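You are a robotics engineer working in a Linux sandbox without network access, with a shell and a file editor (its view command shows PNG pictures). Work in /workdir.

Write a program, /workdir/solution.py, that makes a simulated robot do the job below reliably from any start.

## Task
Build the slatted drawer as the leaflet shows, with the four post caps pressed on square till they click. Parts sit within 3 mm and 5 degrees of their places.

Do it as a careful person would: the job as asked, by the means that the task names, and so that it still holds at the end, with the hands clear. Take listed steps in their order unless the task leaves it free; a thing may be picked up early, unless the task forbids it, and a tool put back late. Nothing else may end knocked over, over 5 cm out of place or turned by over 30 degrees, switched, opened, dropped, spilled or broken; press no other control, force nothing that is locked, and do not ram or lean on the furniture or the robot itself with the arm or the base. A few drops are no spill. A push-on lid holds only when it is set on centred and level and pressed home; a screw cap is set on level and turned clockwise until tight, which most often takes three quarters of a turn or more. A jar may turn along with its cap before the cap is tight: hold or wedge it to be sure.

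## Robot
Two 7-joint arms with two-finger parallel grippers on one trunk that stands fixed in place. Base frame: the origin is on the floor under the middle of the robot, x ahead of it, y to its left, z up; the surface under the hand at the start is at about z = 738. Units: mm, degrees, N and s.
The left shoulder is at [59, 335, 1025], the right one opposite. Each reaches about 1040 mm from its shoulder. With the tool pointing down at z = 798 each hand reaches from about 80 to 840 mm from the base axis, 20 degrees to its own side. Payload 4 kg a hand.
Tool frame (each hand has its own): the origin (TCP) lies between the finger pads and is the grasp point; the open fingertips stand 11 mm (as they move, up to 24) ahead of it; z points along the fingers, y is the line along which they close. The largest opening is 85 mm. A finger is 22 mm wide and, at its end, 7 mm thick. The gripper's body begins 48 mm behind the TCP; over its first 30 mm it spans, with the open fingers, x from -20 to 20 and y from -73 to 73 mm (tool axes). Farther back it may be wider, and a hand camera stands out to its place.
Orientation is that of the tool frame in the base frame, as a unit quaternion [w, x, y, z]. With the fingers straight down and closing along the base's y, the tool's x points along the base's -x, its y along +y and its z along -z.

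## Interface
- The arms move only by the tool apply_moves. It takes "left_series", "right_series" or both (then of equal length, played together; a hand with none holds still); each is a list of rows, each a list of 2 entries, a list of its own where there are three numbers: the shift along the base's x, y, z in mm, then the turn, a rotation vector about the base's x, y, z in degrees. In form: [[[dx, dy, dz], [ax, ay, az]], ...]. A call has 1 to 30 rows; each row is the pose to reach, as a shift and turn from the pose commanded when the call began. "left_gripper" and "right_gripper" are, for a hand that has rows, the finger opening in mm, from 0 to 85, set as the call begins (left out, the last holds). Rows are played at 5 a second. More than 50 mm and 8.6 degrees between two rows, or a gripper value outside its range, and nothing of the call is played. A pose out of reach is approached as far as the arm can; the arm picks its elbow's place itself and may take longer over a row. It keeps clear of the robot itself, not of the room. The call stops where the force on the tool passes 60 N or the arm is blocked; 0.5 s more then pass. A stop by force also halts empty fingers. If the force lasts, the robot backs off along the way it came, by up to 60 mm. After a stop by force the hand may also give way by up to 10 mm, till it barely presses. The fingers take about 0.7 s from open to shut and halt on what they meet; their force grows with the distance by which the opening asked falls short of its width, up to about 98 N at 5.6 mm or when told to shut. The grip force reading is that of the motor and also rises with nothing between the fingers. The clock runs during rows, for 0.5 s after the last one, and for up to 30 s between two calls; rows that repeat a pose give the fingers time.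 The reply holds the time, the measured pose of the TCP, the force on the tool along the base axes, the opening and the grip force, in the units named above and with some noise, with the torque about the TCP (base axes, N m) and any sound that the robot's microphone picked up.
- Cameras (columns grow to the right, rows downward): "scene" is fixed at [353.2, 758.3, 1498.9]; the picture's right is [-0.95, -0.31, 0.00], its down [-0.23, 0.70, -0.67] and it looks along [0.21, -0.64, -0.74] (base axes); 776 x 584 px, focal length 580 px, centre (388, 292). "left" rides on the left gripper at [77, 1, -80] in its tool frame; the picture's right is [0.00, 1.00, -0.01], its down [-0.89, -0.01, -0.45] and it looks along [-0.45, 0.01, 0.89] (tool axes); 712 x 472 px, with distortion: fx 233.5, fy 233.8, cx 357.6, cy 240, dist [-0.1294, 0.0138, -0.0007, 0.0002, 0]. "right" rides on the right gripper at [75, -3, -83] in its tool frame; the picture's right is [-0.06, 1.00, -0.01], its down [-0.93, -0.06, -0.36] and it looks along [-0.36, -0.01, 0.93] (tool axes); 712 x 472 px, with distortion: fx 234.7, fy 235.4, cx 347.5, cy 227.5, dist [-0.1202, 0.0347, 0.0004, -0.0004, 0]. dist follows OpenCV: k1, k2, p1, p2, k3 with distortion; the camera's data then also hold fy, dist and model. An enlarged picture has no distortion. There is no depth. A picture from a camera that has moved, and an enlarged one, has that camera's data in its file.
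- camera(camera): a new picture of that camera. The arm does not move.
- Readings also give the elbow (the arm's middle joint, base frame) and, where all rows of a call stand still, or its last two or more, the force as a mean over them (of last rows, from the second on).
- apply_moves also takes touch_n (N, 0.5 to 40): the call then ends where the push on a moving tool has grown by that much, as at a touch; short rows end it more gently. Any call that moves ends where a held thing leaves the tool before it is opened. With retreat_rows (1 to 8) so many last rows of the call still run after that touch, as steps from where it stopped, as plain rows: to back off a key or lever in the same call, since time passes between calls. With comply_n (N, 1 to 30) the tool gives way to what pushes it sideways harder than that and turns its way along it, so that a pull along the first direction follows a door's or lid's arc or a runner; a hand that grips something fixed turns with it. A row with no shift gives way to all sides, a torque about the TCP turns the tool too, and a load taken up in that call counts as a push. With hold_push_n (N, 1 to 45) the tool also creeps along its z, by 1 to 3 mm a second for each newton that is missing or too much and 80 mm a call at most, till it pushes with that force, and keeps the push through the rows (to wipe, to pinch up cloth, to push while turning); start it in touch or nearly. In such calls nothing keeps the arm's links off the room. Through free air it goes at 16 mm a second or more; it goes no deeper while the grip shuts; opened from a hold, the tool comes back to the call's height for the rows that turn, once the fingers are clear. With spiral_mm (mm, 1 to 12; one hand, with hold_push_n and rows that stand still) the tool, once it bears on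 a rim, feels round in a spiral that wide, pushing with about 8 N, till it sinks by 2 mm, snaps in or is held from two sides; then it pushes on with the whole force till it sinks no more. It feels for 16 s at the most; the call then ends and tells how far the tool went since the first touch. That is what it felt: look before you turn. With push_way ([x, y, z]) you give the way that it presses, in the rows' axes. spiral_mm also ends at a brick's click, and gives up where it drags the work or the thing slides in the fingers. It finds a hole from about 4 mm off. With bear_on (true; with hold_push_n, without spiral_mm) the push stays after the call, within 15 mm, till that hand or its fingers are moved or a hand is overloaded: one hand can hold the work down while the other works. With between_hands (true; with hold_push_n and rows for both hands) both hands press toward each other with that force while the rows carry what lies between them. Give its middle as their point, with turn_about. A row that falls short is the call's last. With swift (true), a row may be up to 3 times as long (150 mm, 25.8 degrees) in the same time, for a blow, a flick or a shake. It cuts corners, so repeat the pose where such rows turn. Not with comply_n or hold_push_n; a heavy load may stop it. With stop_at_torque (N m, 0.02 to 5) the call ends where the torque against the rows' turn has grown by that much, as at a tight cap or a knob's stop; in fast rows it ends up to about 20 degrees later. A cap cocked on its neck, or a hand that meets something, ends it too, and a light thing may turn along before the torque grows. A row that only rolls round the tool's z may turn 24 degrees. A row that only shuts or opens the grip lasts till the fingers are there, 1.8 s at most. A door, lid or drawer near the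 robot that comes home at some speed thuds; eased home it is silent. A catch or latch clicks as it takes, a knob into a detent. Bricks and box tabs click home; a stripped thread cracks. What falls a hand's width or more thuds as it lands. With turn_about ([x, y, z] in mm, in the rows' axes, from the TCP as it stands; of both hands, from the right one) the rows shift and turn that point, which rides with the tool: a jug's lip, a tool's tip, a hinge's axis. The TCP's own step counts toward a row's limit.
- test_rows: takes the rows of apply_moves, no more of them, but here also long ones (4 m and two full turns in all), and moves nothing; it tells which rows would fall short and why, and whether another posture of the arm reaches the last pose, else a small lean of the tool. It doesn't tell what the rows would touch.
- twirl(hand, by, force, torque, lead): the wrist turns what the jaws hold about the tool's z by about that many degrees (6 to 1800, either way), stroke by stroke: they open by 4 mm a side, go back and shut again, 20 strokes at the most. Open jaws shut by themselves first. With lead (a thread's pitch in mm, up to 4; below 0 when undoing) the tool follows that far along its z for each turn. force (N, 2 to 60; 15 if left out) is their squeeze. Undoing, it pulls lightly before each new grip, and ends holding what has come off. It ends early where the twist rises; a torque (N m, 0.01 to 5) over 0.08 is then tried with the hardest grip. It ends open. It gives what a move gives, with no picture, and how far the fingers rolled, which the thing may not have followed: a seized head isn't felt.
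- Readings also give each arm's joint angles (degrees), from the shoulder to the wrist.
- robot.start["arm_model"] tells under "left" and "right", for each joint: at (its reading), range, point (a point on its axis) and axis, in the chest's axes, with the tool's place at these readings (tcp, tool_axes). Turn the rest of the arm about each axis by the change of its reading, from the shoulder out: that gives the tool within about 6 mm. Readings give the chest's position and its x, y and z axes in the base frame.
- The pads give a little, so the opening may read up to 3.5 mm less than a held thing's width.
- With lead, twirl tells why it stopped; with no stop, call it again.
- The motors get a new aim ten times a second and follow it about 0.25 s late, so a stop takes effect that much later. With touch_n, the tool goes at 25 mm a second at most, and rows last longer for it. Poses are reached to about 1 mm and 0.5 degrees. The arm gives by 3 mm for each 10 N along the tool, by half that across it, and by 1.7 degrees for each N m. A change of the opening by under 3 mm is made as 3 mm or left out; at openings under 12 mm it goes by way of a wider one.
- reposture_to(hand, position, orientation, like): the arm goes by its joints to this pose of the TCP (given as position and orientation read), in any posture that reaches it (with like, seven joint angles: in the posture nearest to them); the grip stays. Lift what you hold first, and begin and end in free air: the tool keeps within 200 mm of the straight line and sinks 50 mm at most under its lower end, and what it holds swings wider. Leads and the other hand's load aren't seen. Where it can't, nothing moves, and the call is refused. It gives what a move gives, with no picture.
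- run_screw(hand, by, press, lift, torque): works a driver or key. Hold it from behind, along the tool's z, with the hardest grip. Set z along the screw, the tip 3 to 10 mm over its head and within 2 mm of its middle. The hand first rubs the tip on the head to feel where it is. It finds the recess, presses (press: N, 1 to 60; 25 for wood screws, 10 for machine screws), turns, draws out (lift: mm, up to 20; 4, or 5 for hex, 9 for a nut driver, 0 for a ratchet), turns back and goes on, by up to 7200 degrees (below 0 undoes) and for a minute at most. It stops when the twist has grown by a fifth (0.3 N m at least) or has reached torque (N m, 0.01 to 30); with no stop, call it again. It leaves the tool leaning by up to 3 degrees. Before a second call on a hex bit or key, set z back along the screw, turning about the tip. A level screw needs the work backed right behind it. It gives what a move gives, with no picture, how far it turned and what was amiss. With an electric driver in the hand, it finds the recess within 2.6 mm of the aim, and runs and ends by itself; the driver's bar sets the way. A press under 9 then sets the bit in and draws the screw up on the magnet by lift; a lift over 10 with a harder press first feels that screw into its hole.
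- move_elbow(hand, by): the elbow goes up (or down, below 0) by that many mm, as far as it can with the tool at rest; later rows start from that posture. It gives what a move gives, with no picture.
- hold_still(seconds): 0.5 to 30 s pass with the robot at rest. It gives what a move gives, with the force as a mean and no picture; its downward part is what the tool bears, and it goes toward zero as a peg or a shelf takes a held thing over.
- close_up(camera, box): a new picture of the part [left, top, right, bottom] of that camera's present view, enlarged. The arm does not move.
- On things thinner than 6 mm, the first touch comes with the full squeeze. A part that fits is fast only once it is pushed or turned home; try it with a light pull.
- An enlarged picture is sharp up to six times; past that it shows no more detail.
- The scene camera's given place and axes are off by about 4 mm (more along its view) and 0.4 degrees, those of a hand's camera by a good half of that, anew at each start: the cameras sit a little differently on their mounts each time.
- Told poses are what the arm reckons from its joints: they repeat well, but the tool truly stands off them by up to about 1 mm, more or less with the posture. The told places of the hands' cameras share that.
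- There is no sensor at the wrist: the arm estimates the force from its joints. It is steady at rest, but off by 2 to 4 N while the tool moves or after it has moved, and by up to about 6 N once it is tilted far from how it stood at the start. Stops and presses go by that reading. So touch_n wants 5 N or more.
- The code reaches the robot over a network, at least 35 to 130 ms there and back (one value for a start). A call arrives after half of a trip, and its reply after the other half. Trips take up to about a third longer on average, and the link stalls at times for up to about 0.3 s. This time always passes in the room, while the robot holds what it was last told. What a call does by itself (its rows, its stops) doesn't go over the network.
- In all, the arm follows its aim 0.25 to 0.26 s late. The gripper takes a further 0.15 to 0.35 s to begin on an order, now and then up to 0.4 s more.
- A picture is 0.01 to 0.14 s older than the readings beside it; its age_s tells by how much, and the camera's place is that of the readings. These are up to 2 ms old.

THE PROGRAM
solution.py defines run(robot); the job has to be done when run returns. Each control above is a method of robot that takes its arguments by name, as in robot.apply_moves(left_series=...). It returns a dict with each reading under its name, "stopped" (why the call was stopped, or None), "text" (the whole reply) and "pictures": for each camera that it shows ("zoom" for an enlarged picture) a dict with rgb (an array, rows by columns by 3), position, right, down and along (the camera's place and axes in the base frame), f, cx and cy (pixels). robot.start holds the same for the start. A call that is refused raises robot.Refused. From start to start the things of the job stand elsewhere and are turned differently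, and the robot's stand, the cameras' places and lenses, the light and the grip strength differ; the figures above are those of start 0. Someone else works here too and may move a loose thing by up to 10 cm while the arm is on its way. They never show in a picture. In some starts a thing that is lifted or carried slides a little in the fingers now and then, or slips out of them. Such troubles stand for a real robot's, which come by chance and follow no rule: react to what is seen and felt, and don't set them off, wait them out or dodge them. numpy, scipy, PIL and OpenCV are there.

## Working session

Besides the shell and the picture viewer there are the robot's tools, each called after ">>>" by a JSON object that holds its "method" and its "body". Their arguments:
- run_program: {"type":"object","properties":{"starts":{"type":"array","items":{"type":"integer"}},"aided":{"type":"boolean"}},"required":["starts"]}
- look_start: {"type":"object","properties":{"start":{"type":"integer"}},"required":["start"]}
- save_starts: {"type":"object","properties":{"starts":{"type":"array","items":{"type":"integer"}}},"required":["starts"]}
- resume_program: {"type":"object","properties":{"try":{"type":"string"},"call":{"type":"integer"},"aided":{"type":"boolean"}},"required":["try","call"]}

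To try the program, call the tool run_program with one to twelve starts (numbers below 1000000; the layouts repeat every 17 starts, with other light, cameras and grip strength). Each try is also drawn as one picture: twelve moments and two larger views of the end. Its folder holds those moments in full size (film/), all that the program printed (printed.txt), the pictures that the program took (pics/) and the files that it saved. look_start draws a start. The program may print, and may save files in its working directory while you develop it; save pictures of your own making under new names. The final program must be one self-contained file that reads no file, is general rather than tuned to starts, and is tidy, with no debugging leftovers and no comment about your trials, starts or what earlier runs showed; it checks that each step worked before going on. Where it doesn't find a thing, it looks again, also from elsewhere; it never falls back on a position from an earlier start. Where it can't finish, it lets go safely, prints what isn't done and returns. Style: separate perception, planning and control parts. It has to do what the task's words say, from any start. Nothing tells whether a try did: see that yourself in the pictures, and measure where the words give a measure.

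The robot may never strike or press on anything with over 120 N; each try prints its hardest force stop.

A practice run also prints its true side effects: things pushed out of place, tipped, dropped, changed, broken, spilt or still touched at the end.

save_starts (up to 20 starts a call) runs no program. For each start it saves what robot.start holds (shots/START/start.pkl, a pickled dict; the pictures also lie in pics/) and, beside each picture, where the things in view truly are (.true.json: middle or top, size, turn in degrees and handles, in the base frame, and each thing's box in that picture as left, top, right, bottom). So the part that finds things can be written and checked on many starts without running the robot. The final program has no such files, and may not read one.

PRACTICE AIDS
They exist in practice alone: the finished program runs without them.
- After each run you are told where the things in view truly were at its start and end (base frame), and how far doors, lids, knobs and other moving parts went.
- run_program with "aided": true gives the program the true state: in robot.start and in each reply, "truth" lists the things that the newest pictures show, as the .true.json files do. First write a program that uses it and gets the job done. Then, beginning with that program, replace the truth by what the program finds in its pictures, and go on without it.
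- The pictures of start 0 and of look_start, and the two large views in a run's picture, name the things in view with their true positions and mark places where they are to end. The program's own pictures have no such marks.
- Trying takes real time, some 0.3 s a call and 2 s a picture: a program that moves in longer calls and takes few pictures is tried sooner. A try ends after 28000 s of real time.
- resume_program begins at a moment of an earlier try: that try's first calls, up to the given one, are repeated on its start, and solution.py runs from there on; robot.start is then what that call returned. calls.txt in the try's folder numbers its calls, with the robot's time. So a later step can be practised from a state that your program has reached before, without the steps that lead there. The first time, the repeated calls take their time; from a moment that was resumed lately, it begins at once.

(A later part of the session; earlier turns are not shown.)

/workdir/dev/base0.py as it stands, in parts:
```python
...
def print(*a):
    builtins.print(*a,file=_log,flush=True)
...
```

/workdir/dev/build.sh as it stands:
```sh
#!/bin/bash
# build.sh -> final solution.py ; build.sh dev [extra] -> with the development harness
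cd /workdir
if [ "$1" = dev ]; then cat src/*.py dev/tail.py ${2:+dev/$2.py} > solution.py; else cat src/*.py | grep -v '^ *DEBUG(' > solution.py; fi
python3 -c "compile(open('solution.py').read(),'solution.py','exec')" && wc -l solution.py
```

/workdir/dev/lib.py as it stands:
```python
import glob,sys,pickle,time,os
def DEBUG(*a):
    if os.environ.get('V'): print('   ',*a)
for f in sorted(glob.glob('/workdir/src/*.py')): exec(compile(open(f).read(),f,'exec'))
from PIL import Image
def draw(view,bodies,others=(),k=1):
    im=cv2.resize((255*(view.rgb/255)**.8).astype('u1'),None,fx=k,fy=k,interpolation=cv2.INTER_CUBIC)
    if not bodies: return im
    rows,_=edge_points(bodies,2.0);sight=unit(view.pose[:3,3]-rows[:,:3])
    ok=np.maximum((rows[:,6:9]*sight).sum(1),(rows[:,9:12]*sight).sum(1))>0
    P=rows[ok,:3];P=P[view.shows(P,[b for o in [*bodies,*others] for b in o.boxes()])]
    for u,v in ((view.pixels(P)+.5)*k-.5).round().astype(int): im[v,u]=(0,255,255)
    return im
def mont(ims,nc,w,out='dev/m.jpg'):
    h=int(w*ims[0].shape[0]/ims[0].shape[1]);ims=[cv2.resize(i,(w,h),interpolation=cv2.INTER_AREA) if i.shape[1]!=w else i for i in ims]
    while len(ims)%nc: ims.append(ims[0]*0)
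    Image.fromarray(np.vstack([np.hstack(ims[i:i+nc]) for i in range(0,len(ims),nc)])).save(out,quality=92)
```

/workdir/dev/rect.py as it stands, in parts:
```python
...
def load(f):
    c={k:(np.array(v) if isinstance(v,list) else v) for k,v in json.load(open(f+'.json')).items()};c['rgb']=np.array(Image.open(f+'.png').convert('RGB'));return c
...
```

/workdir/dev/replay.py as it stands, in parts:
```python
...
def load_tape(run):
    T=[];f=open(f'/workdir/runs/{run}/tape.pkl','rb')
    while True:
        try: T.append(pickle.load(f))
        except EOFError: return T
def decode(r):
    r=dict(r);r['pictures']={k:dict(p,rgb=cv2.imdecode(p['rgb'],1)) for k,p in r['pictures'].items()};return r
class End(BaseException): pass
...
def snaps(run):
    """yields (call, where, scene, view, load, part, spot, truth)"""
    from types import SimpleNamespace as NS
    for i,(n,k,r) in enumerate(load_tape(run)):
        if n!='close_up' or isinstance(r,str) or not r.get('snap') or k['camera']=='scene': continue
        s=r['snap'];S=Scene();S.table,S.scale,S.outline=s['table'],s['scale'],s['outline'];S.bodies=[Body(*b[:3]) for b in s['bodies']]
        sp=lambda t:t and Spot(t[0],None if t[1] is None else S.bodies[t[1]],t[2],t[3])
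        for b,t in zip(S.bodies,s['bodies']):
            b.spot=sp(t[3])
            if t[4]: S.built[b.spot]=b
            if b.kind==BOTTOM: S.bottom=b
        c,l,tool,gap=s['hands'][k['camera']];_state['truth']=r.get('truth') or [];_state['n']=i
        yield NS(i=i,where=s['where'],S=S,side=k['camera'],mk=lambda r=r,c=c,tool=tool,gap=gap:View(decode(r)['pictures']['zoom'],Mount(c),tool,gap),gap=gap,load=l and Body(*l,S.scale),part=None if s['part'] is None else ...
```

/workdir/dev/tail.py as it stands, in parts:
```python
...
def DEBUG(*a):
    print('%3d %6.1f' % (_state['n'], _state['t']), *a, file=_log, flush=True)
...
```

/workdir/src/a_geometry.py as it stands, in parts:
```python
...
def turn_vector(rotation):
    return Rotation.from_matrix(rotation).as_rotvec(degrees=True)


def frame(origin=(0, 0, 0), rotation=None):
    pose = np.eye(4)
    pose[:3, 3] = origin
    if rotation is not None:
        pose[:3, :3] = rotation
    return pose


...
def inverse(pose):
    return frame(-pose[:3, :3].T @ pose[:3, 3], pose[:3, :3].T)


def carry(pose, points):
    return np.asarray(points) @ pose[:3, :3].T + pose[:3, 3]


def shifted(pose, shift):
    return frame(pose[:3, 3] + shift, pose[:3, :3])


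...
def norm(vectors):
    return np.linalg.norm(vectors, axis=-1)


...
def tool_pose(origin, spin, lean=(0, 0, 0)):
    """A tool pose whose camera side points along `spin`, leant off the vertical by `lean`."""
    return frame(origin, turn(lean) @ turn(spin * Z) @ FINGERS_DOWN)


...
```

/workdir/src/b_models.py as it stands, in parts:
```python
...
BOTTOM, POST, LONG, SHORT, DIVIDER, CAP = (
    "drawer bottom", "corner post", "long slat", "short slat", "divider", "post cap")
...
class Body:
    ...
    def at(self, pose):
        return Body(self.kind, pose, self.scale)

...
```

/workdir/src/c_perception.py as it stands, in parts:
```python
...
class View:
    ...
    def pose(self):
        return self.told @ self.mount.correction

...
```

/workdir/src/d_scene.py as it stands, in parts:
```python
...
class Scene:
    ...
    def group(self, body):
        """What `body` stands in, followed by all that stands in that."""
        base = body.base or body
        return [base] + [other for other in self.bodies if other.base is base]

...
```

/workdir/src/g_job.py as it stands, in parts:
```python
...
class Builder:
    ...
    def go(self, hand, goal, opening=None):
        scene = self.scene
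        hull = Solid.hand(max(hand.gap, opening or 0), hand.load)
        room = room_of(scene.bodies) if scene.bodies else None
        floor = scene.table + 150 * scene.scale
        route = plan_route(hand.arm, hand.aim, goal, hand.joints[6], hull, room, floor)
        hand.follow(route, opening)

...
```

View /workdir/runs/009_start12/film.png

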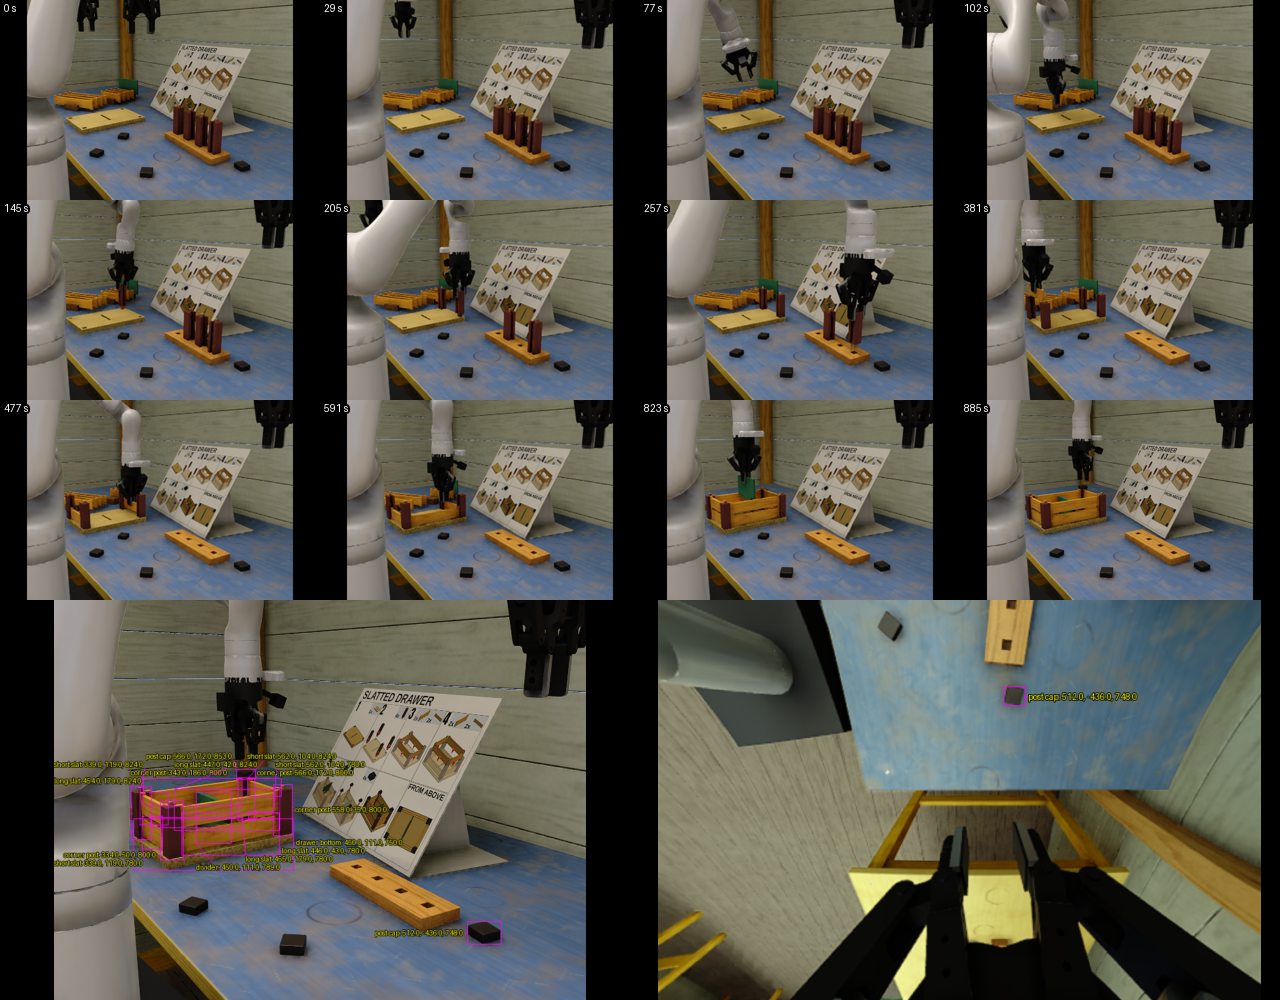

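```bash
cd /workdir && sed -n '/TRANSFER post cap/,$p' runs/009_start12/log.txt | cut -c1-200; grep -E 'TRANSFER|gripped|  load|placed|pinpoint' runs/009_start1/log.txt | head -50 | cut -c1-200
```

```text
409  857.8 TRANSFER post cap left tilt 0 cost 4.3 seat [-116.  -71.   92.]
411  861.9   track post cap 0.98 [-0.8 0.5 -0.4 | 0.0 -0.0 -0.3] [0.3 0.1 0.5] 
411  861.9   pinpoint post cap 0.98 [-0.0 -0.0 -0.0 | -0.0 -0.0 0.1] [0.1 0.1] err(-0.7 0.3 -0.9, -0.2 tilt 0)
414  866.9   gripped post cap 29.2 29.0 46.7
417  874.1   load post cap 0.99 [0.1 -0.1 -0.4 | 0.0 1.8 -0.0] [0.6 0.3 0.9 0.3 1.4 0.3]  err(0.2 0.8 -0.6, 0.1 tilt 0)
417  874.1   track drawer bottom 0.85 [-0.2 0.2 -1.6 | 0.1 0.1 -0.0] [0.1 0.1 0.2] 
419  877.4   TRY post cap (0, 0) 6N short 1.2 [0.3 0.2] [0.9, -0.4, 0.8] [-0.01, 0.31, 0.16]
420  877.4   track drawer bottom 0.79 [-0.9 -0.6 -1.7 | -0.1 0.0 0.3] [0.1 0.1 0.2] 
420  877.4   SEATED in-hand error [-1.4 -0.2  1.5]
421  880.8    ! apply_moves heard: snap
421  880.8   pressed False [566.7 171.9 871.2] [-8.2, 2.6, 34.7]
423  884.6 Traceback (most recent call last):
  File "solution.py", line 1686, in run
    try: _run(Taped(robot))
         ~~~~^^^^^^^^^^^^^^
  File "solution.py", line 1627, in run
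    Builder(robot).build()
    ~~~~~~~~~~~~~~~~~~~~^^
  File "solution.py", line 1621, in build
    self.fill(step)
    ~~~~~~~~~^^^^^^
  File "solution.py", line 1616, in fill
    self.transfer(max(ways, key=lambda way: way.cost))
    ~~~~~~~~~~~~~^^^^^^^^^^^^^^^^^^^^^^^^^^^^^^^^^^^^^
  File "solution.py", line 1562, in transfer
    self.let_go(hand, way.grip, 50)
    ~~~~~~~~~~~^^^^^^^^^^^^^^^^^^^^
  File "solution.py", line 1511, in let_go
    hand.follow([hand.arm.clamp(raised(hand.aim, lift))])
    ~~~~~~~~~~~^^^^^^^^^^^^^^^^^^^^^^^^^^^^^^^^^^^^^^^^^^
  File "solution.py", line 1363, in follow
    raise Trouble(f"the {self.side} hand did not get where it was sent")
<run_path>.Trouble: the left hand did not get where it was sent

423  884.6 END cpu 34
 55   94.9 TRANSFER corner post left tilt 0 cost 1.1 seat [116. -71.   0.]
 57  109.7   pinpoint corner post 0.98 [-0.0 -0.3 -0.0 | 0.0 0.0 -0.3] [0.1 0.2] err(-0.3 -0.6 0.4, -0.3 tilt 0)
 60  115.0   gripped corner post 24.4 24.3 46.7
 64  124.8   load corner post 0.95 [-0.2 0.0 4.7 | 0.2 -0.7 -0.0] [0.6 0.1 0.8 0.2 0.3 0.3]  err(0.4 0.6 4.2, 0.2 tilt 0)
 68  129.0   load corner post 0.96 [-0.7 -0.0 4.9 | 0.1 -0.8 -0.0] [0.7 0.2 0.9 0.2 0.4 0.3]  err(-0.1 0.4 5.0, 0.7 tilt 0)
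 73  135.3   load corner post 0.97 [-0.3 -0.2 5.1 | 0.1 -0.7 -0.0] [0.6 0.1 0.8 0.2 0.3 0.3]  err(0.5 0.5 4.9, 0.6 tilt 0)
 80  159.2   load corner post 0.95 [-0.2 -0.2 4.8 | 0.1 -0.8 -0.0] [0.6 0.1 0.8 0.2 0.3 0.3]  err(0.5 0.3 5.0, 0.1 tilt 0)
 87  183.1   load corner post 0.96 [-0.0 -0.2 4.9 | 0.1 -0.7 -0.0] [0.6 0.1 0.7 0.2 0.3 0.3]  err(0.4 0.2 4.8, -0.0 tilt 0)
 96  208.6   placed corner post 0.97 [0.5 1.4 -2.3 | -0.3 0.0 0.5] err(-0.3 0.8 1.2, -0.1 tilt 0)
 96  208.6 TRANSFER corner post left tilt 0 cost 0.9 seat [116.  71.   0.]
 98  215.0   pinpoint corner post 0.95 [0.1 -0.1 -0.0 | 0.0 0.0 -0.2] [0.1 0.2] err(-0.2 0.0 -0.3, 0.4 tilt 0)
101  220.6   gripped corner post 24.4 24.3 46.9
104  227.2   load corner post 0.94 [-0.1 -0.1 3.0 | -0.2 -0.3 0.0] [0.7 0.1 0.8 0.2 0.5 0.3]  err(-0.2 0.0 2.6, -0.1 tilt 0)
108  231.5   load corner post 0.93 [-0.5 0.1 3.3 | -0.1 -0.3 0.0] [0.7 0.1 0.8 0.2 0.5 0.3]  err(-0.0 -0.4 3.2, -0.1 tilt 1)
114  240.3   load corner post 0.94 [-0.1 -0.1 3.2 | -0.1 -0.5 0.0] [0.7 0.1 0.8 0.2 0.5 0.3]  err(-0.4 0.0 3.0, 0.4 tilt 0)
118  244.7   load corner post 0.94 [-0.2 -0.1 3.1 | -0.1 -0.3 -0.0] [0.7 0.1 0.8 0.2 0.5 0.3]  err(0.3 -0.2 3.2, 0.4 tilt 1)
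122  249.0   load corner post 0.94 [-0.4 -0.1 3.4 | -0.1 -0.2 -0.0] [0.7 0.1 0.8 0.2 0.5 0.3]  err(0.2 -0.1 3.2, -0.1 tilt 0)
128  255.3   placed corner post 0.93 [0.2 0.8 -0.4 | -0.5 0.0 -0.1] err(-2.2 -0.4 -0.0, -0.1 tilt 0)
128  255.3 TRANSFER corner post left tilt 0 cost 0.8 seat [-116.  -71.    0.]
130  259.3   pinpoint corner post 0.99 [0.0 0.0 0.0 | 0.0 0.0 -0.7] [0.1 0.2] err(-0.4 -0.2 -0.4, 0.4 tilt 0)
133  264.9   gripped corner post 24.4 24.3 47.0
136  271.7   load corner post 0.98 [-0.1 0.0 0.2 | 0.1 -0.5 -0.0] [0.6 0.1 0.7 0.2 0.4 0.3]  err(-0.5 -0.0 -0.4, -0.3 tilt 0)
143  296.3   load corner post 0.99 [-0.4 -0.2 0.4 | 0.1 -0.6 -0.0] [0.7 0.2 0.8 0.2 0.4 0.3]  err(-0.2 0.0 -0.1, -0.3 tilt 0)
149  308.6   load corner post 0.98 [-0.4 0.3 0.3 | 0.0 -0.3 0.0] [0.7 0.2 0.9 0.2 0.4 0.3]  err(-0.2 0.4 -0.5, 0.3 tilt 0)
157  319.8   placed corner post 0.97 [0.3 -0.1 -1.5 | -0.8 -0.1 -0.1] err(0.9 0.3 0.8, -0.2 tilt 0)
157  319.8 TRANSFER corner post left tilt 0 cost 0.8 seat [-116.   71.    0.]
159  322.6   pinpoint corner post 0.93 [0.1 0.2 -0.0 | -0.0 0.0 0.2] [0.1 0.2] err(-0.0 0.0 1.3, 0.4 tilt 0)
162  328.2   gripped corner post 24.4 24.3 47.2
165  334.5   load corner post 1.0 [-1.4 -0.2 2.3 | -0.2 0.2 0.0] [0.7 0.2 0.9 0.2 0.4 0.3]  err(-0.1 -1.0 2.1, -0.4 tilt 1)
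171  341.0   placed corner post 0.99 [0.2 1.0 -0.9 | 0.4 -0.0 0.1] err(0.2 -0.0 0.5, -0.3 tilt 0)
171  341.0 TRANSFER long slat left tilt 0 cost 2.9 seat [ 0. 71.  0.]
173  349.0   pinpoint long slat 0.99 [-0.1 0.3 -0.0 | -0.0 -0.0 -0.0] [0.3 0.1] err(0.4 0.0 -0.1, 0.1 tilt 0)
176  354.2   gripped long slat 7.5 7.5 46.8
180  363.2   load long slat 0.99 [0.3 0.2 -2.9 | 0.0 0.5 -0.1] [0.4 0.2 1.8 0.3 0.8 0.1]  err(0.3 -0.2 -0.9, -0.2 tilt 1)
185  373.9   load long slat 1.0 [0.6 0.5 -2.9 | 0.0 0.3 -0.1] [0.4 0.2 1.7 0.3 0.8 0.1]  err(0.0 0.4 -0.6, 0.4 tilt 0)
190  384.4   load long slat 1.0 [0.5 0.3 -2.8 | 0.0 0.1 -0.1] [0.4 0.2 1.7 0.3 0.8 0.1]  err(-0.6 0.3 -0.3, 0.4 tilt 0)
197  397.1   placed long slat 0.96 [-0.1 0.2 0.1 | 0.5 -0.0 0.0] err(-0.1 -0.6 0.3, 0.3 tilt 0)
197  397.1 TRANSFER long slat left tilt 0 cost 2.8 seat [  0. -71.   0.]
200  405.4   pinpoint long slat 0.99 [-0.1 0.2 -0.0 | 0.0 0.0 0.0] [0.3 0.1] err(-0.7 -0.8 -0.3, 0.1 tilt 0)
203  410.7   gripped long slat 7.5 7.5 46.5
207  419.8   load long slat 0.96 [3.7 0.5 0.4 | 0.0 -0.1 0.0] [0.5 0.2 1.7 0.3 1.1 0.1]  err(-0.3 0.4 -1.0, 0.3 tilt 0)
215  450.7   load long slat 0.96 [2.4 -0.1 2.2 | -0.1 -8.5 0.6] [0.4 0.2 1.9 0.3 2.1 0.2]  err(-0.5 1.7 -13.5, 0.1 tilt 18)
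223  480.0   load long slat 0.97 [2.1 0.2 1.8 | -0.1 -7.9 0.6] [0.5 0.2 1.9 0.3 2.1 0.2]  err(0.0 1.1 -12.7, -0.1 tilt 17)
233  511.1   placed long slat 0.92 [-1.1 0.2 -1.9 | 0.7 0.8 0.2] err(0.5 1.5 -1.2, 0.4 tilt 0)
233  511.1 TRANSFER short slat left tilt 0 cost 2.8 seat [116.   0.   0.]
235  515.1   pinpoint short slat 0.99 [-0.1 0.1 -0.0 | 0.0 0.0 -0.0] [0.3 0.1] err(-0.1 -0.3 0.0, -0.1 tilt 0)
238  520.4   gripped short slat 7.5 7.5 46.6
241  526.7   load short slat 1.0 [0.3 0.1 -0.5 | 0.1 0.3 -0.0] [0.4 0.1 0.7 0.3 0.5 0.1]  err(0.0 -0.2 -0.3, 0.3 tilt 0)
246  537.3   load short slat 0.99 [-0.0 -0.0 -0.3 | 0.1 -0.1 -0.0] [0.4 0.1 0.7 0.3 0.5 0.1]  err(0.1 0.2 0.0, 0.5 tilt 0)
253  557.1   load short slat 0.99 [-0.3 -0.0 -0.5 | 0.1 -0.0 -0.0] [0.4 0.1 0.7 0.3 0.5 0.1]  err(0.0 -0.1 -0.5, 0.5 tilt 0)
```

```bash
cd /workdir && cat > dev/x2.py <<'EOF'

def _build(self):
    rng = np.random.default_rng(0)
    for hand, (x, y, spin) in ((self.hands[0], (450, 200, 30)), (self.hands[0], (600, 120, -80)), (self.hands[1], (380, -250, 60))):
        self.go(hand, tool_pose((x, y, 1010), spin), 10)
        cmd = hand.aim.copy()
        def mv(d, n=1, tail=1, **kw):
            nonlocal cmd
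            rows = [[(np.array(d, float) * (k + 1) / n).tolist(), [0, 0, 0]] for k in range(n)]
            hand.reply = self.robot.apply_moves(**{hand.side + '_series': rows + rows[-1:] * tail}, **kw)
            cmd = shifted(cmd, d)
            return '(%5.2f %5.2f %5.2f |%5.2f %5.2f %5.2f)' % (*(hand.pose[:3, 3] - cmd[:3, 3]), *turn_vector(hand.pose[:3, :3] @ cmd[:3, :3].T))
        for rep in range(3):
            DEBUG(hand.side, 'down', *[mv((0, 0, -5), 2) for _ in range(4)])
            DEBUG(hand.side, 'hold', *[mv((0, 0, 0), 2) for _ in range(2)], mv((0, 0, 0), 12))
            DEBUG(hand.side, 'side', *[mv(d, 2) for d in ((0.6, 0, -2), (0, 0.6, -2), (-0.6, 0, -2), (0, -0.6, -2))])
            DEBUG(hand.side, 'feel', *[mv((0, 0, -6), 3, touch_n=8) for _ in range(3)])
            DEBUG(hand.side, 'up  ', mv((0, 0, 23), 2), mv((0, 0, 23), 2))
        hand.aim = cmd
Builder.build = _build
EOF
dev/build.sh dev x2
```

```text
1708 solution.py
```

>>> {"method": "run_program", "body": {"starts": [16], "aided": true}}

```text
start 16: the program ran to its end; ended at 207 s after 148 calls; force stops 0; side effects: none; picture: runs/010_start16/film.png
truly, at the start (base frame, mm): drawer bottom middle [526.0, 36.0, 752.0], turned -95.0 degrees; corner post middle [545.0, -175.0, 808.0], turned -14.0 degrees; corner post middle [527.0, -234.0, 808.0], turned -112.0 degrees; corner post middle [510.0, -293.0, 808.0], turned -112.0 degrees; corner post middle [492.0, -352.0, 808.0], turned 160.0 degrees; long slat middle [409.0, 344.0, 779.0], turned 86.0 degrees; long slat middle [445.0, 342.0, 779.0], turned 86.0 degrees; long slat middle [481.0, 340.0, 779.0], turned 86.0 degrees; long slat middle [517.0, 338.0, 779.0], turned 86.0 degrees; short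 slat middle [570.0, 287.0, 779.0], turned 83.0 degrees; short slat middle [605.0, 283.0, 779.0], turned 83.0 degrees; short slat middle [641.0, 278.0, 779.0], turned 83.0 degrees; short slat middle [677.0, 274.0, 779.0], turned 83.0 degrees; divider middle [712.0, 270.0, 806.0], turned 83.0 degrees; post cap middle [328.0, -95.0, 750.0], turned -98.0 degrees; post cap middle [322.0, 26.0, 750.0], turned 57.0 degrees
truly, at the end (base frame, mm): drawer bottom middle [526.0, 36.0, 752.0], turned -95.0 degrees; corner post middle [545.0, -175.0, 808.0], turned -14.0 degrees; corner post middle [527.0, -234.0, 808.0], turned -112.0 degrees; corner post middle [510.0, -293.0, 808.0], turned -112.0 degrees; corner post middle [492.0, -352.0, 808.0], turned 160.0 degrees; long slat middle [409.0, 344.0, 779.0], turned 86.0 degrees; long slat middle [445.0, 342.0, 779.0], turned 86.0 degrees; long slat middle [481.0, 340.0, 779.0], turned 86.0 degrees; long slat middle [517.0, 338.0, 779.0], turned 86.0 degrees; short slat middle [570.0, 287.0, 779.0], turned 83.0 degrees; short slat middle [605.0, 283.0, 779.0], turned 83.0 degrees; short slat middle [641.0, 278.0, 779.0], turned 83.0 degrees; short slat middle [677.0, 274.0, 779.0], turned 83.0 degrees; divider middle [712.0, 270.0, 806.0], turned 83.0 degrees; post cap middle [328.0, -95.0, 750.0], turned -98.0 degrees; post cap middle [322.0, 26.0, 750.0], turned 57.0 degrees
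```

```bash
cd /workdir && cut -c11- runs/010_start16/log.txt
```

```text
 left down ( 0.05 -0.15  0.27 |-0.04  0.17 -0.07) ( 0.15 -0.25  0.18 |-0.04  0.17 -0.07) ( 0.05 -0.35  0.38 |-0.04  0.17 -0.07) ( 0.35 -0.45  0.48 |-0.04  0.17 -0.07)
 left hold ( 0.45 -0.45  0.68 |-0.04  0.17 -0.07) ( 0.45 -0.45  0.68 |-0.04  0.17 -0.07) ( 0.45 -0.45  0.68 |-0.04  0.17 -0.07)
 left side (-0.15 -0.65  0.27 |-0.04  0.17 -0.07) ( 0.25 -0.25  0.18 |-0.04  0.17 -0.07) ( 0.25  0.05 -0.02 |-0.04  0.17 -0.07) (-0.05 -0.25 -0.02 |-0.04  0.17 -0.07)
 left feel ( 0.05 -0.35 -0.02 |-0.04  0.17 -0.07) ( 0.25 -0.45  0.58 |-0.04  0.17 -0.07) ( 0.15 -0.35 -0.23 |-0.04  0.17 -0.07)
 left up   (-0.45 -0.55  0.18 |-0.04  0.17 -0.07) (-0.05 -0.35  0.98 |-0.13  0.03 -0.07)
 left down (-0.25 -0.55 -0.52 |-0.04  0.17 -0.07) (-0.05 -0.45 -0.02 |-0.04  0.17 -0.07) (-0.45 -0.35  0.18 |-0.04  0.17 -0.07) ( 0.25 -0.65  0.27 |-0.04  0.17 -0.07)
 left hold ( 0.35 -0.75  0.58 |-0.04  0.17 -0.07) ( 0.35 -0.75  0.48 |-0.04  0.17 -0.07) ( 0.35 -0.75  0.58 |-0.04  0.17 -0.07)
 left side (-0.25 -0.65 -0.02 |-0.04  0.17 -0.07) ( 0.15 -0.35  0.08 |-0.04  0.17 -0.07) (-0.25  0.15  0.38 |-0.04  0.17 -0.07) ( 0.15  0.35 -0.32 |-0.04  0.17 -0.07)
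 left feel ( 0.05 -0.25 -0.23 |-0.04  0.17 -0.07) ( 0.15 -0.15 -0.02 |-0.04  0.17 -0.07) ( 0.05 -0.45 -0.12 |-0.04  0.17 -0.07)
 left up   (-0.55 -0.45 -0.02 |-0.04  0.17 -0.07) (-0.55 -0.55  0.18 |-0.04  0.17 -0.07)
 left down (-0.15  0.25 -0.02 |-0.04  0.17 -0.07) ( 0.05  0.25  0.08 |-0.04  0.17 -0.07) ( 0.25  0.25 -0.12 |-0.04  0.17 -0.07) ( 0.25  0.05 -0.12 |-0.04  0.17 -0.07)
 left hold ( 0.35  0.05  0.18 |-0.04  0.17 -0.07) ( 0.35  0.05  0.08 |-0.04  0.17 -0.07) ( 0.35  0.05  0.08 |-0.04  0.17 -0.07)
 left side (-0.05  0.25 -0.23 |-0.04  0.17 -0.07) (-0.15 -0.45  0.08 |-0.04  0.17 -0.07) ( 0.45 -0.45  0.08 |-0.04  0.17 -0.07) ( 0.15 -0.85 -0.12 |-0.04  0.17 -0.07)
 left feel (-0.15 -0.65  0.27 |-0.04  0.17 -0.07) (-0.35 -0.45  0.18 |-0.04  0.17 -0.07) (-0.05 -0.35 -0.02 |-0.04  0.17 -0.07)
 left up   (-0.45 -0.55  0.27 |-0.04  0.17 -0.07) (-0.15 -0.45  0.38 |-0.13  0.03 -0.07)
 left down (-0.12 -0.25  0.42 | 0.00  0.00 -0.10) (-0.22 -0.55  0.42 | 0.00  0.00 -0.10) ( 0.18 -0.65  0.12 | 0.00  0.00 -0.10) (-0.02 -0.55 -0.08 | 0.00  0.00 -0.10)
 left hold (-0.02 -0.65  0.12 | 0.00  0.00 -0.10) (-0.02 -0.65  0.12 | 0.00  0.00 -0.10) (-0.02 -0.65  0.12 | 0.00  0.00 -0.10)
 left side (-0.12  0.35 -0.08 | 0.00  0.00 -0.10) ( 0.08 -0.65  0.62 | 0.00  0.00 -0.10) (-0.32 -0.15  0.62 | 0.00  0.00 -0.10) (-0.12  0.35  0.02 | 0.00  0.00 -0.10)
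 left feel (-0.12  0.15 -0.08 | 0.00  0.00 -0.10) (-0.02 -0.25 -0.18 | 0.00  0.00 -0.10) (-0.02 -0.35 -0.08 | 0.00  0.00 -0.10)
 left up   (-0.22 -0.35  0.82 | 0.01 -0.16 -0.10) (-0.52 -0.25  0.12 | 0.00  0.00 -0.10)
 left down (-0.02 -0.45  0.12 | 0.00  0.00 -0.10) (-0.22 -0.15  0.23 | 0.00  0.00 -0.10) ( 0.18 -0.65  0.42 | 0.00  0.00 -0.10) ( 0.18 -0.25 -0.18 | 0.00  0.00 -0.10)
 left hold ( 0.18 -0.35  0.12 | 0.00  0.00 -0.10) ( 0.18 -0.35  0.02 | 0.00  0.00 -0.10) ( 0.18 -0.35  0.12 | 0.00  0.00 -0.10)
 left side (-0.12 -0.35 -0.27 | 0.00  0.00 -0.10) ( 0.27 -0.25 -0.08 | 0.00  0.00 -0.10) ( 0.28  0.05  0.52 | 0.01 -0.16 -0.10) (-0.32 -0.65 -0.18 | 0.00  0.00 -0.10)
 left feel ( 0.08 -0.05 -0.18 | 0.00  0.00 -0.10) ( 0.08 -0.15  0.42 | 0.00  0.00 -0.10) ( 0.08 -0.25  0.23 | 0.00  0.00 -0.10)
 left up   (-0.12 -0.15  0.42 | 0.00  0.00 -0.10) (-0.32 -0.15  0.12 | 0.01 -0.16 -0.10)
 left down (-0.32 -0.05  0.12 | 0.00  0.00 -0.10) ( 0.38 -0.55  0.12 | 0.00  0.00 -0.10) ( 0.18  0.05 -0.18 | 0.00  0.00 -0.10) (-0.02 -0.05 -0.38 | 0.00  0.00 -0.10)
 left hold ( 0.08 -0.15 -0.08 | 0.00  0.00 -0.10) ( 0.08 -0.05 -0.18 | 0.00  0.00 -0.10) ( 0.08 -0.15 -0.18 | 0.00  0.00 -0.10)
 left side (-0.32 -0.15  0.32 | 0.00  0.00 -0.10) ( 0.08 -0.05  0.32 | 0.00  0.00 -0.10) ( 0.68 -0.05 -0.27 | 0.00  0.00 -0.10) ( 0.18 -0.15 -0.08 | 0.00  0.00 -0.10)
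 left feel ( 0.38 -0.25 -0.38 | 0.00  0.00 -0.10) ( 0.38 -0.55  0.42 | 0.00  0.00 -0.10) ( 0.08 -0.65  0.52 | 0.00  0.00 -0.10)
 left up   (-0.22 -0.35 -0.08 | 0.01 -0.16 -0.10) (-0.12 -0.15  0.23 | 0.01 -0.16 -0.10)
 right down ( 0.18  0.22 -0.42 |-0.06  0.10  0.08) ( 0.18  0.12 -0.12 |-0.06  0.10  0.08) ( 0.07  0.12 -0.12 |-0.06  0.10  0.08) ( 0.07  0.12  0.27 |-0.06  0.10  0.08)
 right hold ( 0.07  0.03  0.38 | 0.00  0.00  0.08) ( 0.07  0.03  0.27 | 0.00  0.00  0.08) ( 0.07  0.03  0.38 | 0.00  0.00  0.08)
 right side (-0.33  0.12 -0.12 |-0.06  0.10  0.08) (-0.13 -0.38 -0.52 |-0.06  0.10  0.08) ( 0.27 -0.47 -0.52 |-0.06  0.10  0.08) ( 0.07  0.03 -0.52 |-0.06  0.10  0.08)
 right feel ( 0.07 -0.88  0.27 |-0.06  0.10  0.08) ( 0.57 -0.07 -0.12 |-0.06  0.10  0.08) ( 0.07 -0.47 -0.02 |-0.06  0.10  0.08)
 right up   ( 0.18 -0.38  0.27 | 0.00  0.00  0.08) (-0.23 -0.17  0.38 | 0.00  0.00  0.08)
 right down ( 0.18  0.03  0.08 |-0.06  0.10  0.08) ( 0.47 -0.17  0.17 |-0.06  0.10  0.08) ( 0.27 -0.17  0.17 |-0.06  0.10  0.08) ( 0.18 -0.17  0.08 |-0.06  0.10  0.08)
 right hold ( 0.18 -0.17  0.17 | 0.00  0.00  0.08) ( 0.18 -0.17  0.17 | 0.00  0.00  0.08) ( 0.18 -0.17  0.17 | 0.00  0.00  0.08)
 right side (-0.33 -0.17  0.08 |-0.06  0.10  0.08) (-0.03 -0.57 -0.12 |-0.06  0.10  0.08) (-0.23  0.12  0.67 |-0.06  0.10  0.08) (-0.03  0.53  0.08 |-0.06  0.10  0.08)
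 right feel (-0.03 -0.17  0.38 |-0.06  0.10  0.08) ( 0.07  0.12 -0.12 |-0.06  0.10  0.08) (-0.12 -0.17 -0.33 |-0.06  0.10  0.08)
 right up   (-0.32  0.12  0.27 | 0.00  0.00  0.08) (-0.53  0.12 -0.02 | 0.00  0.00  0.08)
 right down (-0.03 -0.17  0.38 |-0.06  0.10  0.08) (-0.03 -0.07 -0.12 |-0.06  0.10  0.08) ( 0.38  0.03 -0.02 |-0.06  0.10  0.08) ( 0.27  0.03 -0.12 | 0.00  0.00  0.08)
 right hold ( 0.27  0.03 -0.02 | 0.00  0.00  0.08) ( 0.27  0.03 -0.02 | 0.00  0.00  0.08) ( 0.27  0.03 -0.02 | 0.00  0.00  0.08)
 right side (-0.13  0.12 -0.12 |-0.06  0.10  0.08) (-0.23 -0.67 -0.12 |-0.06  0.10  0.08) (-0.32  0.03  0.58 |-0.06  0.10  0.08) (-0.03 -0.47  0.17 | 0.00  0.00  0.08)
 right feel ( 0.38 -0.07 -0.23 |-0.06  0.10  0.08) ( 0.77  0.03  0.58 |-0.06  0.10  0.08) (-0.12 -0.28 -0.23 |-0.06  0.10  0.08)
 right up   (-0.12 -0.38 -0.12 | 0.00  0.00  0.08) (-0.43 -0.07  0.58 | 0.00  0.00  0.08)
 END cpu 0
```

```bash
cd /workdir && cat > dev/t6.py <<'EOF'
exec(open('/workdir/dev/replay.py').read())
import re,collections
C=collections.Counter();E={}
for run in sorted(os.listdir('runs')):
    if not os.path.exists(f'runs/{run}/tape.pkl') or run<sys.argv[1]: continue
    for n,k,r in load_tape(run):
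        if isinstance(r,str): C[re.sub(r'-?[\d.]+','#',r)]+=1;continue
        if n in('start','close_up','camera'): continue
        for l in r['text'].split('\n')+['STOPPED '+str(r.get('stopped'))]:
            if l and not l.startswith(('left_','right_','chest','t:')):
                key=n+' '+re.sub(r'left|right','S',re.sub(r'-?\d[\d.]*','#',l));C[key]+=1;E[key]=l
for k,c in C.most_common(): print(c,k[:60],'|',E.get(k,k)[:330])
T=load_tape('009_start12');print(T[-1][2].keys());p=T[5][2]['pictures']['zoom'];print({k:v for k,v in p.items() if k!='rgb'});print(T[5][2]['truth'][:3])
EOF
python3 dev/t6.py 000
```

```text
1594 apply_moves S joints allow a turn about the tool's z of: [#, | right joints allow a turn about the tool's z of: [220.0, -130.0]
1354 apply_moves STOPPED None | STOPPED None
217 apply_moves stopped in row # (S hand): the force on the tool | stopped in row 5 (left hand): the force on the tool changed by as much as was asked; the commanded pose now lies on the row's line, as far along as the tool got
217 apply_moves STOPPED stopped in row # (S hand): the force on  | STOPPED stopped in row 5 (left hand): the force on the tool changed by as much as was asked; the commanded pose now lies on the row's line, as far along as the tool got
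45 apply_moves the S tool went since the first touch: [#, #, #] | the left tool went since the first touch: [-0.6, 0.4, -13.5]
23 apply_moves stopped in row # (S hand): it sank and bears aga | stopped in row 5 (left hand): it sank and bears again, or is held from two sides; the commanded pose is now the measured one
23 apply_moves STOPPED stopped in row # (S hand): it sank and b | STOPPED stopped in row 5 (left hand): it sank and bears again, or is held from two sides; the commanded pose is now the measured one
6 reposture_to STOPPED None | STOPPED None
1 apply_moves heard: snap | heard: snap
dict_keys(['stopped', 'text', 't', 'left_position', 'left_orientation', 'left_ft_force', 'left_moment', 'left_finger_gap', 'left_grasp_force', 'left_joint angles', 'left_elbow', 'right_position', 'right_orientation', 'right_ft_force', 'right_moment', 'right_finger_gap', 'right_grasp_force', 'right_joint angles', 'right_elbow', "left joints allow a turn about the tool's z of", 'chest position', 'chest axes', 'truth', 'pictures'])Traceback (most recent call last):
  File "/workdir/dev/t6.py", line 13, in <module>
    T=load_tape('009_start12');print(T[-1][2].keys());p=T[5][2]['pictures']['zoom'];print({k:v for k,v in p.items() if k!='rgb'});print(T[5][2]['truth'][:3])
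                                                        ~~~~~~~~~~~~~~~~~~~^^^^^^^^
KeyError: 'zoom'
```

```bash
cd /workdir && cat > dev/t7.py <<'EOF'
exec(open('/workdir/dev/replay.py').read())
T=load_tape('009_start12')
for n,k,r in T[60:70]:
    if n=='close_up':
        p=r['pictures']['zoom'];print({k:v for k,v in p.items() if k!='rgb'});print(r['truth'][:3]);break
for n,k,r in T[418:]:
    if n!='close_up': print(n,{a:(b[-1] if 'series' in a else b) for a,b in k.items()},r['left_position'],r['left_ft_force'],r['left_finger_gap'],r['stopped'])
ims=[]
for s in snaps('009_start12'):
    if s.i in (66,182,264,391,417):
        v=s.mk();ims.append(draw(v,[s.load.at(v.tool@s.load.pose)]+s.S.group(s.spot.base)));print(s.i,v.rgb.shape,v.focal)
for s in snaps('009_start1'):
    if s.i in (207,):
        v=s.mk();ims.append(draw(v,[s.load.at(v.tool@s.load.pose)]+s.S.group(s.spot.base)));print(s.i,v.rgb.shape,v.focal)
mont(ims,2,700)
EOF
python3 dev/t7.py
```

```text
{'position': array([572.1, 241.5, 975.2]), 'right': array([ 0.9919, -0.1214,  0.0363]), 'down': array([-0.1263, -0.9711,  0.2025]), 'along': array([ 0.0107, -0.2055, -0.9786]), 'f': 446.6, 'cx': 385.5, 'cy': 128.2, 'age_s': 0.025}
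[{'name': 'drawer bottom', 'centre': [448.0, 116.0, 750.0], 'size': [252.0, 165.0, 17.0], 'yaw': -5.0, 'tilt': 0, 'foot_top_z': [741.0, 758.0]}, {'name': 'corner post', 'centre': [565.0, 175.0, 828.0], 'size': [25.0, 25.0, 109.0], 'yaw': 175.0, 'tilt': 0, 'foot_top_z': [773.0, 882.0]}, {'name': 'corner post', 'centre': [522.0, -245.0, 801.0], 'size': [25.0, 25.0, 109.0], 'yaw': -100.0, 'tilt': 0, 'foot_top_z': [747.0, 856.0]}]
apply_moves {'left_series': [[-0.07053663303440771, -0.07838209284142295, -11.217916435447023], [0.02950439400518349, 0.06118404042069109, 0.005608336931507336]]} [565.5, 173.0, 884.1] [0.8, -0.1, 0.4] 29.2 None
apply_moves {'left_series': [[0.053125051315419114, -0.06614999039572922, -16.665794262886948], [-0.03453496102383803, 0.004999677167921989, 0.037549622361060346]], 'touch_n': 6} [566.0, 172.5, 872.8] [0.9, -0.4, 0.8] 29.2 stopped in row 7 (left hand): the force on the tool changed by as much as was asked; the commanded pose now lies on the row's line, as far along as the tool got
apply_moves {'left_series': [[-0.002125773721445512, 0.019497196072876477, -21.99999125773536], [0.0, 0.0, 0.0]], 'touch_n': 40} [566.7, 171.9, 871.2] [-8.2, 2.6, 34.7] 29.2 None
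apply_moves {'left_series': [[0.0, 0.0, 0.0], [0.0, 0.0, 0.0]], 'left_gripper': 47.00751884323041} [566.3, 172.4, 871.3] [0.5, -0.5, -0.4] 46.7 None
apply_moves {'left_series': [[0.0, 0.0, 50.0], [0.0, 0.0, 0.0]]} [566.5, 172.6, 900.4] [2.4, 0.9, 0.2] 46.7 None
66 (475, 712, 3) 446.6
417 (475, 712, 3) 476.3
207 (475, 712, 3) 312.5
```

View /workdir/dev/m.jpg

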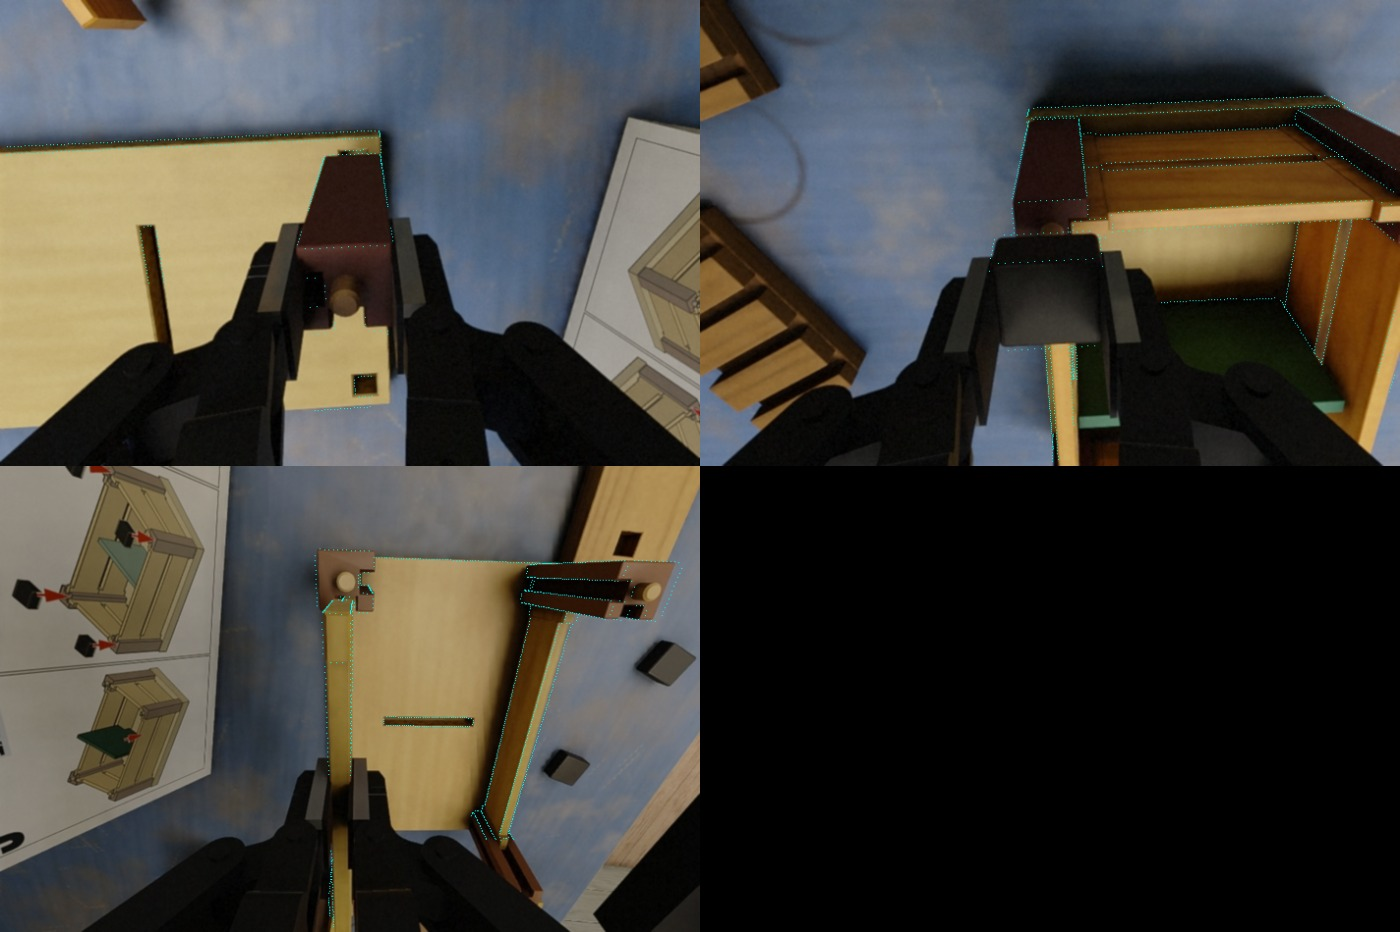

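```bash
cd /workdir && cat > dev/t8.py <<'EOF'
# true in-hand motion after each grip
exec(open('/workdir/dev/replay.py').read())
def pose(r,s):
    w,x,y,z=r[s+'_orientation'];return frame(r[s+'_position'],Rotation.from_quat([x,y,z,w]).as_matrix())
for run in sys.argv[1:]:
    T=load_tape(run);held=None;print('==',run)
    for i,(n,k,r) in enumerate(T):
        if n!='apply_moves' or isinstance(r,str): continue
        s='left' if 'left_series' in k else 'right';P=pose(r,s)
        if k.get(s+'_gripper')==0 and r[s+'_finger_gap']>3:
            c=[t for t in r['truth'] if t['name']!=BOTTOM];t=min(c,key=lambda t:norm(carry(inverse(P),t['centre'])*(0.2,1,.2)))
            held=[s,t['name'],carry(inverse(P),t['centre']),[],i,0]
            if norm(held[2]*(0.2,1,.2))>18: held=None
        elif held and s==held[0]:
            c=[t for t in r['truth'] if t['name']==held[1]];t=min(c,key=lambda t:norm(carry(inverse(P),t['centre'])-held[2]));d=carry(inverse(P),t['centre'])-held[2]
            done=s+'_gripper' in k
            if not done: held[3].append('(%.1f %.1f t%d)'%(d[0],d[2],t['tilt']));held[5]=max(held[5],norm(d),t['tilt'])
            if done or len(held[3])>=int(os.environ.get('N',3)):
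                if held[5]>1.6: print(held[4],held[1],*held[3])
                held=None
EOF
python3 dev/t8.py 008_start1 008_start4 008_start12 009_start1 009_start12 009_start16 007_start4 007_start12
```

```text
== 008_start1
87 corner post (0.0 2.0 t0) (-0.2 1.7 t0) (-0.1 1.8 t1)
== 008_start4
75 corner post (0.5 -0.1 t0) (1.0 0.8 t0) (0.6 0.7 t0)
101 corner post (0.1 0.1 t0) (0.5 4.2 t1) (0.9 3.2 t0)
210 short slat (-1.1 0.2 t0) (-0.3 4.3 t0) (-0.4 4.8 t1)
== 008_start12
62 corner post (-0.6 0.9 t0) (-0.6 0.7 t10) (-1.8 1.0 t1)
125 short slat (0.3 1.0 t1) (2.4 0.8 t0) (1.9 0.7 t0)
154 short slat (-0.4 -0.0 t0) (1.1 -0.5 t1) (1.4 -0.4 t1)
== 009_start1
60 corner post (0.3 2.6 t1) (0.7 2.0 t1) (0.1 3.8 t0)
101 corner post (0.1 0.7 t0) (0.1 2.9 t0) (-0.0 3.0 t0)
== 009_start12
62 corner post (-0.1 0.6 t0) (-0.6 0.3 t10) (-1.6 1.3 t0)
177 short slat (0.2 0.7 t1) (2.1 0.9 t1) (1.7 0.4 t1)
218 short slat (-0.4 0.5 t0) (1.6 -0.1 t0) (1.5 0.4 t0)
260 long slat (0.3 0.3 t0) (-0.1 -0.1 t1) (-0.0 0.5 t1)
326 long slat (-0.1 0.1 t0) (0.2 -0.0 t0) (0.5 0.1 t0)
340 short slat (-0.2 -0.0 t1) (1.6 -0.1 t0) (0.9 0.1 t1)
370 short slat (0.3 0.6 t0) (1.9 0.4 t1) (1.8 0.8 t1)
386 divider (-0.2 -0.2 t1) (2.0 0.1 t0) (1.7 -0.2 t1)
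414 post cap (-0.2 -0.5 t0) (0.2 0.3 t0) (0.6 -0.1 t0)
== 009_start16
61 corner post (-0.1 0.8 t0) (0.2 0.9 t11) (0.7 0.0 t0)
133 corner post (-0.3 11.8 t0) (0.6 11.7 t1) (-0.1 10.9 t1)
365 short slat (-0.0 4.4 t0) (-0.1 4.9 t1) (-0.6 5.2 t1)
== 007_start4
== 007_start12
62 corner post (-1.1 0.4 t2) (-1.5 -0.2 t10) (-2.6 0.5 t2)
121 short slat (0.1 0.4 t0) (1.9 0.5 t0) (1.8 0.5 t0)
```

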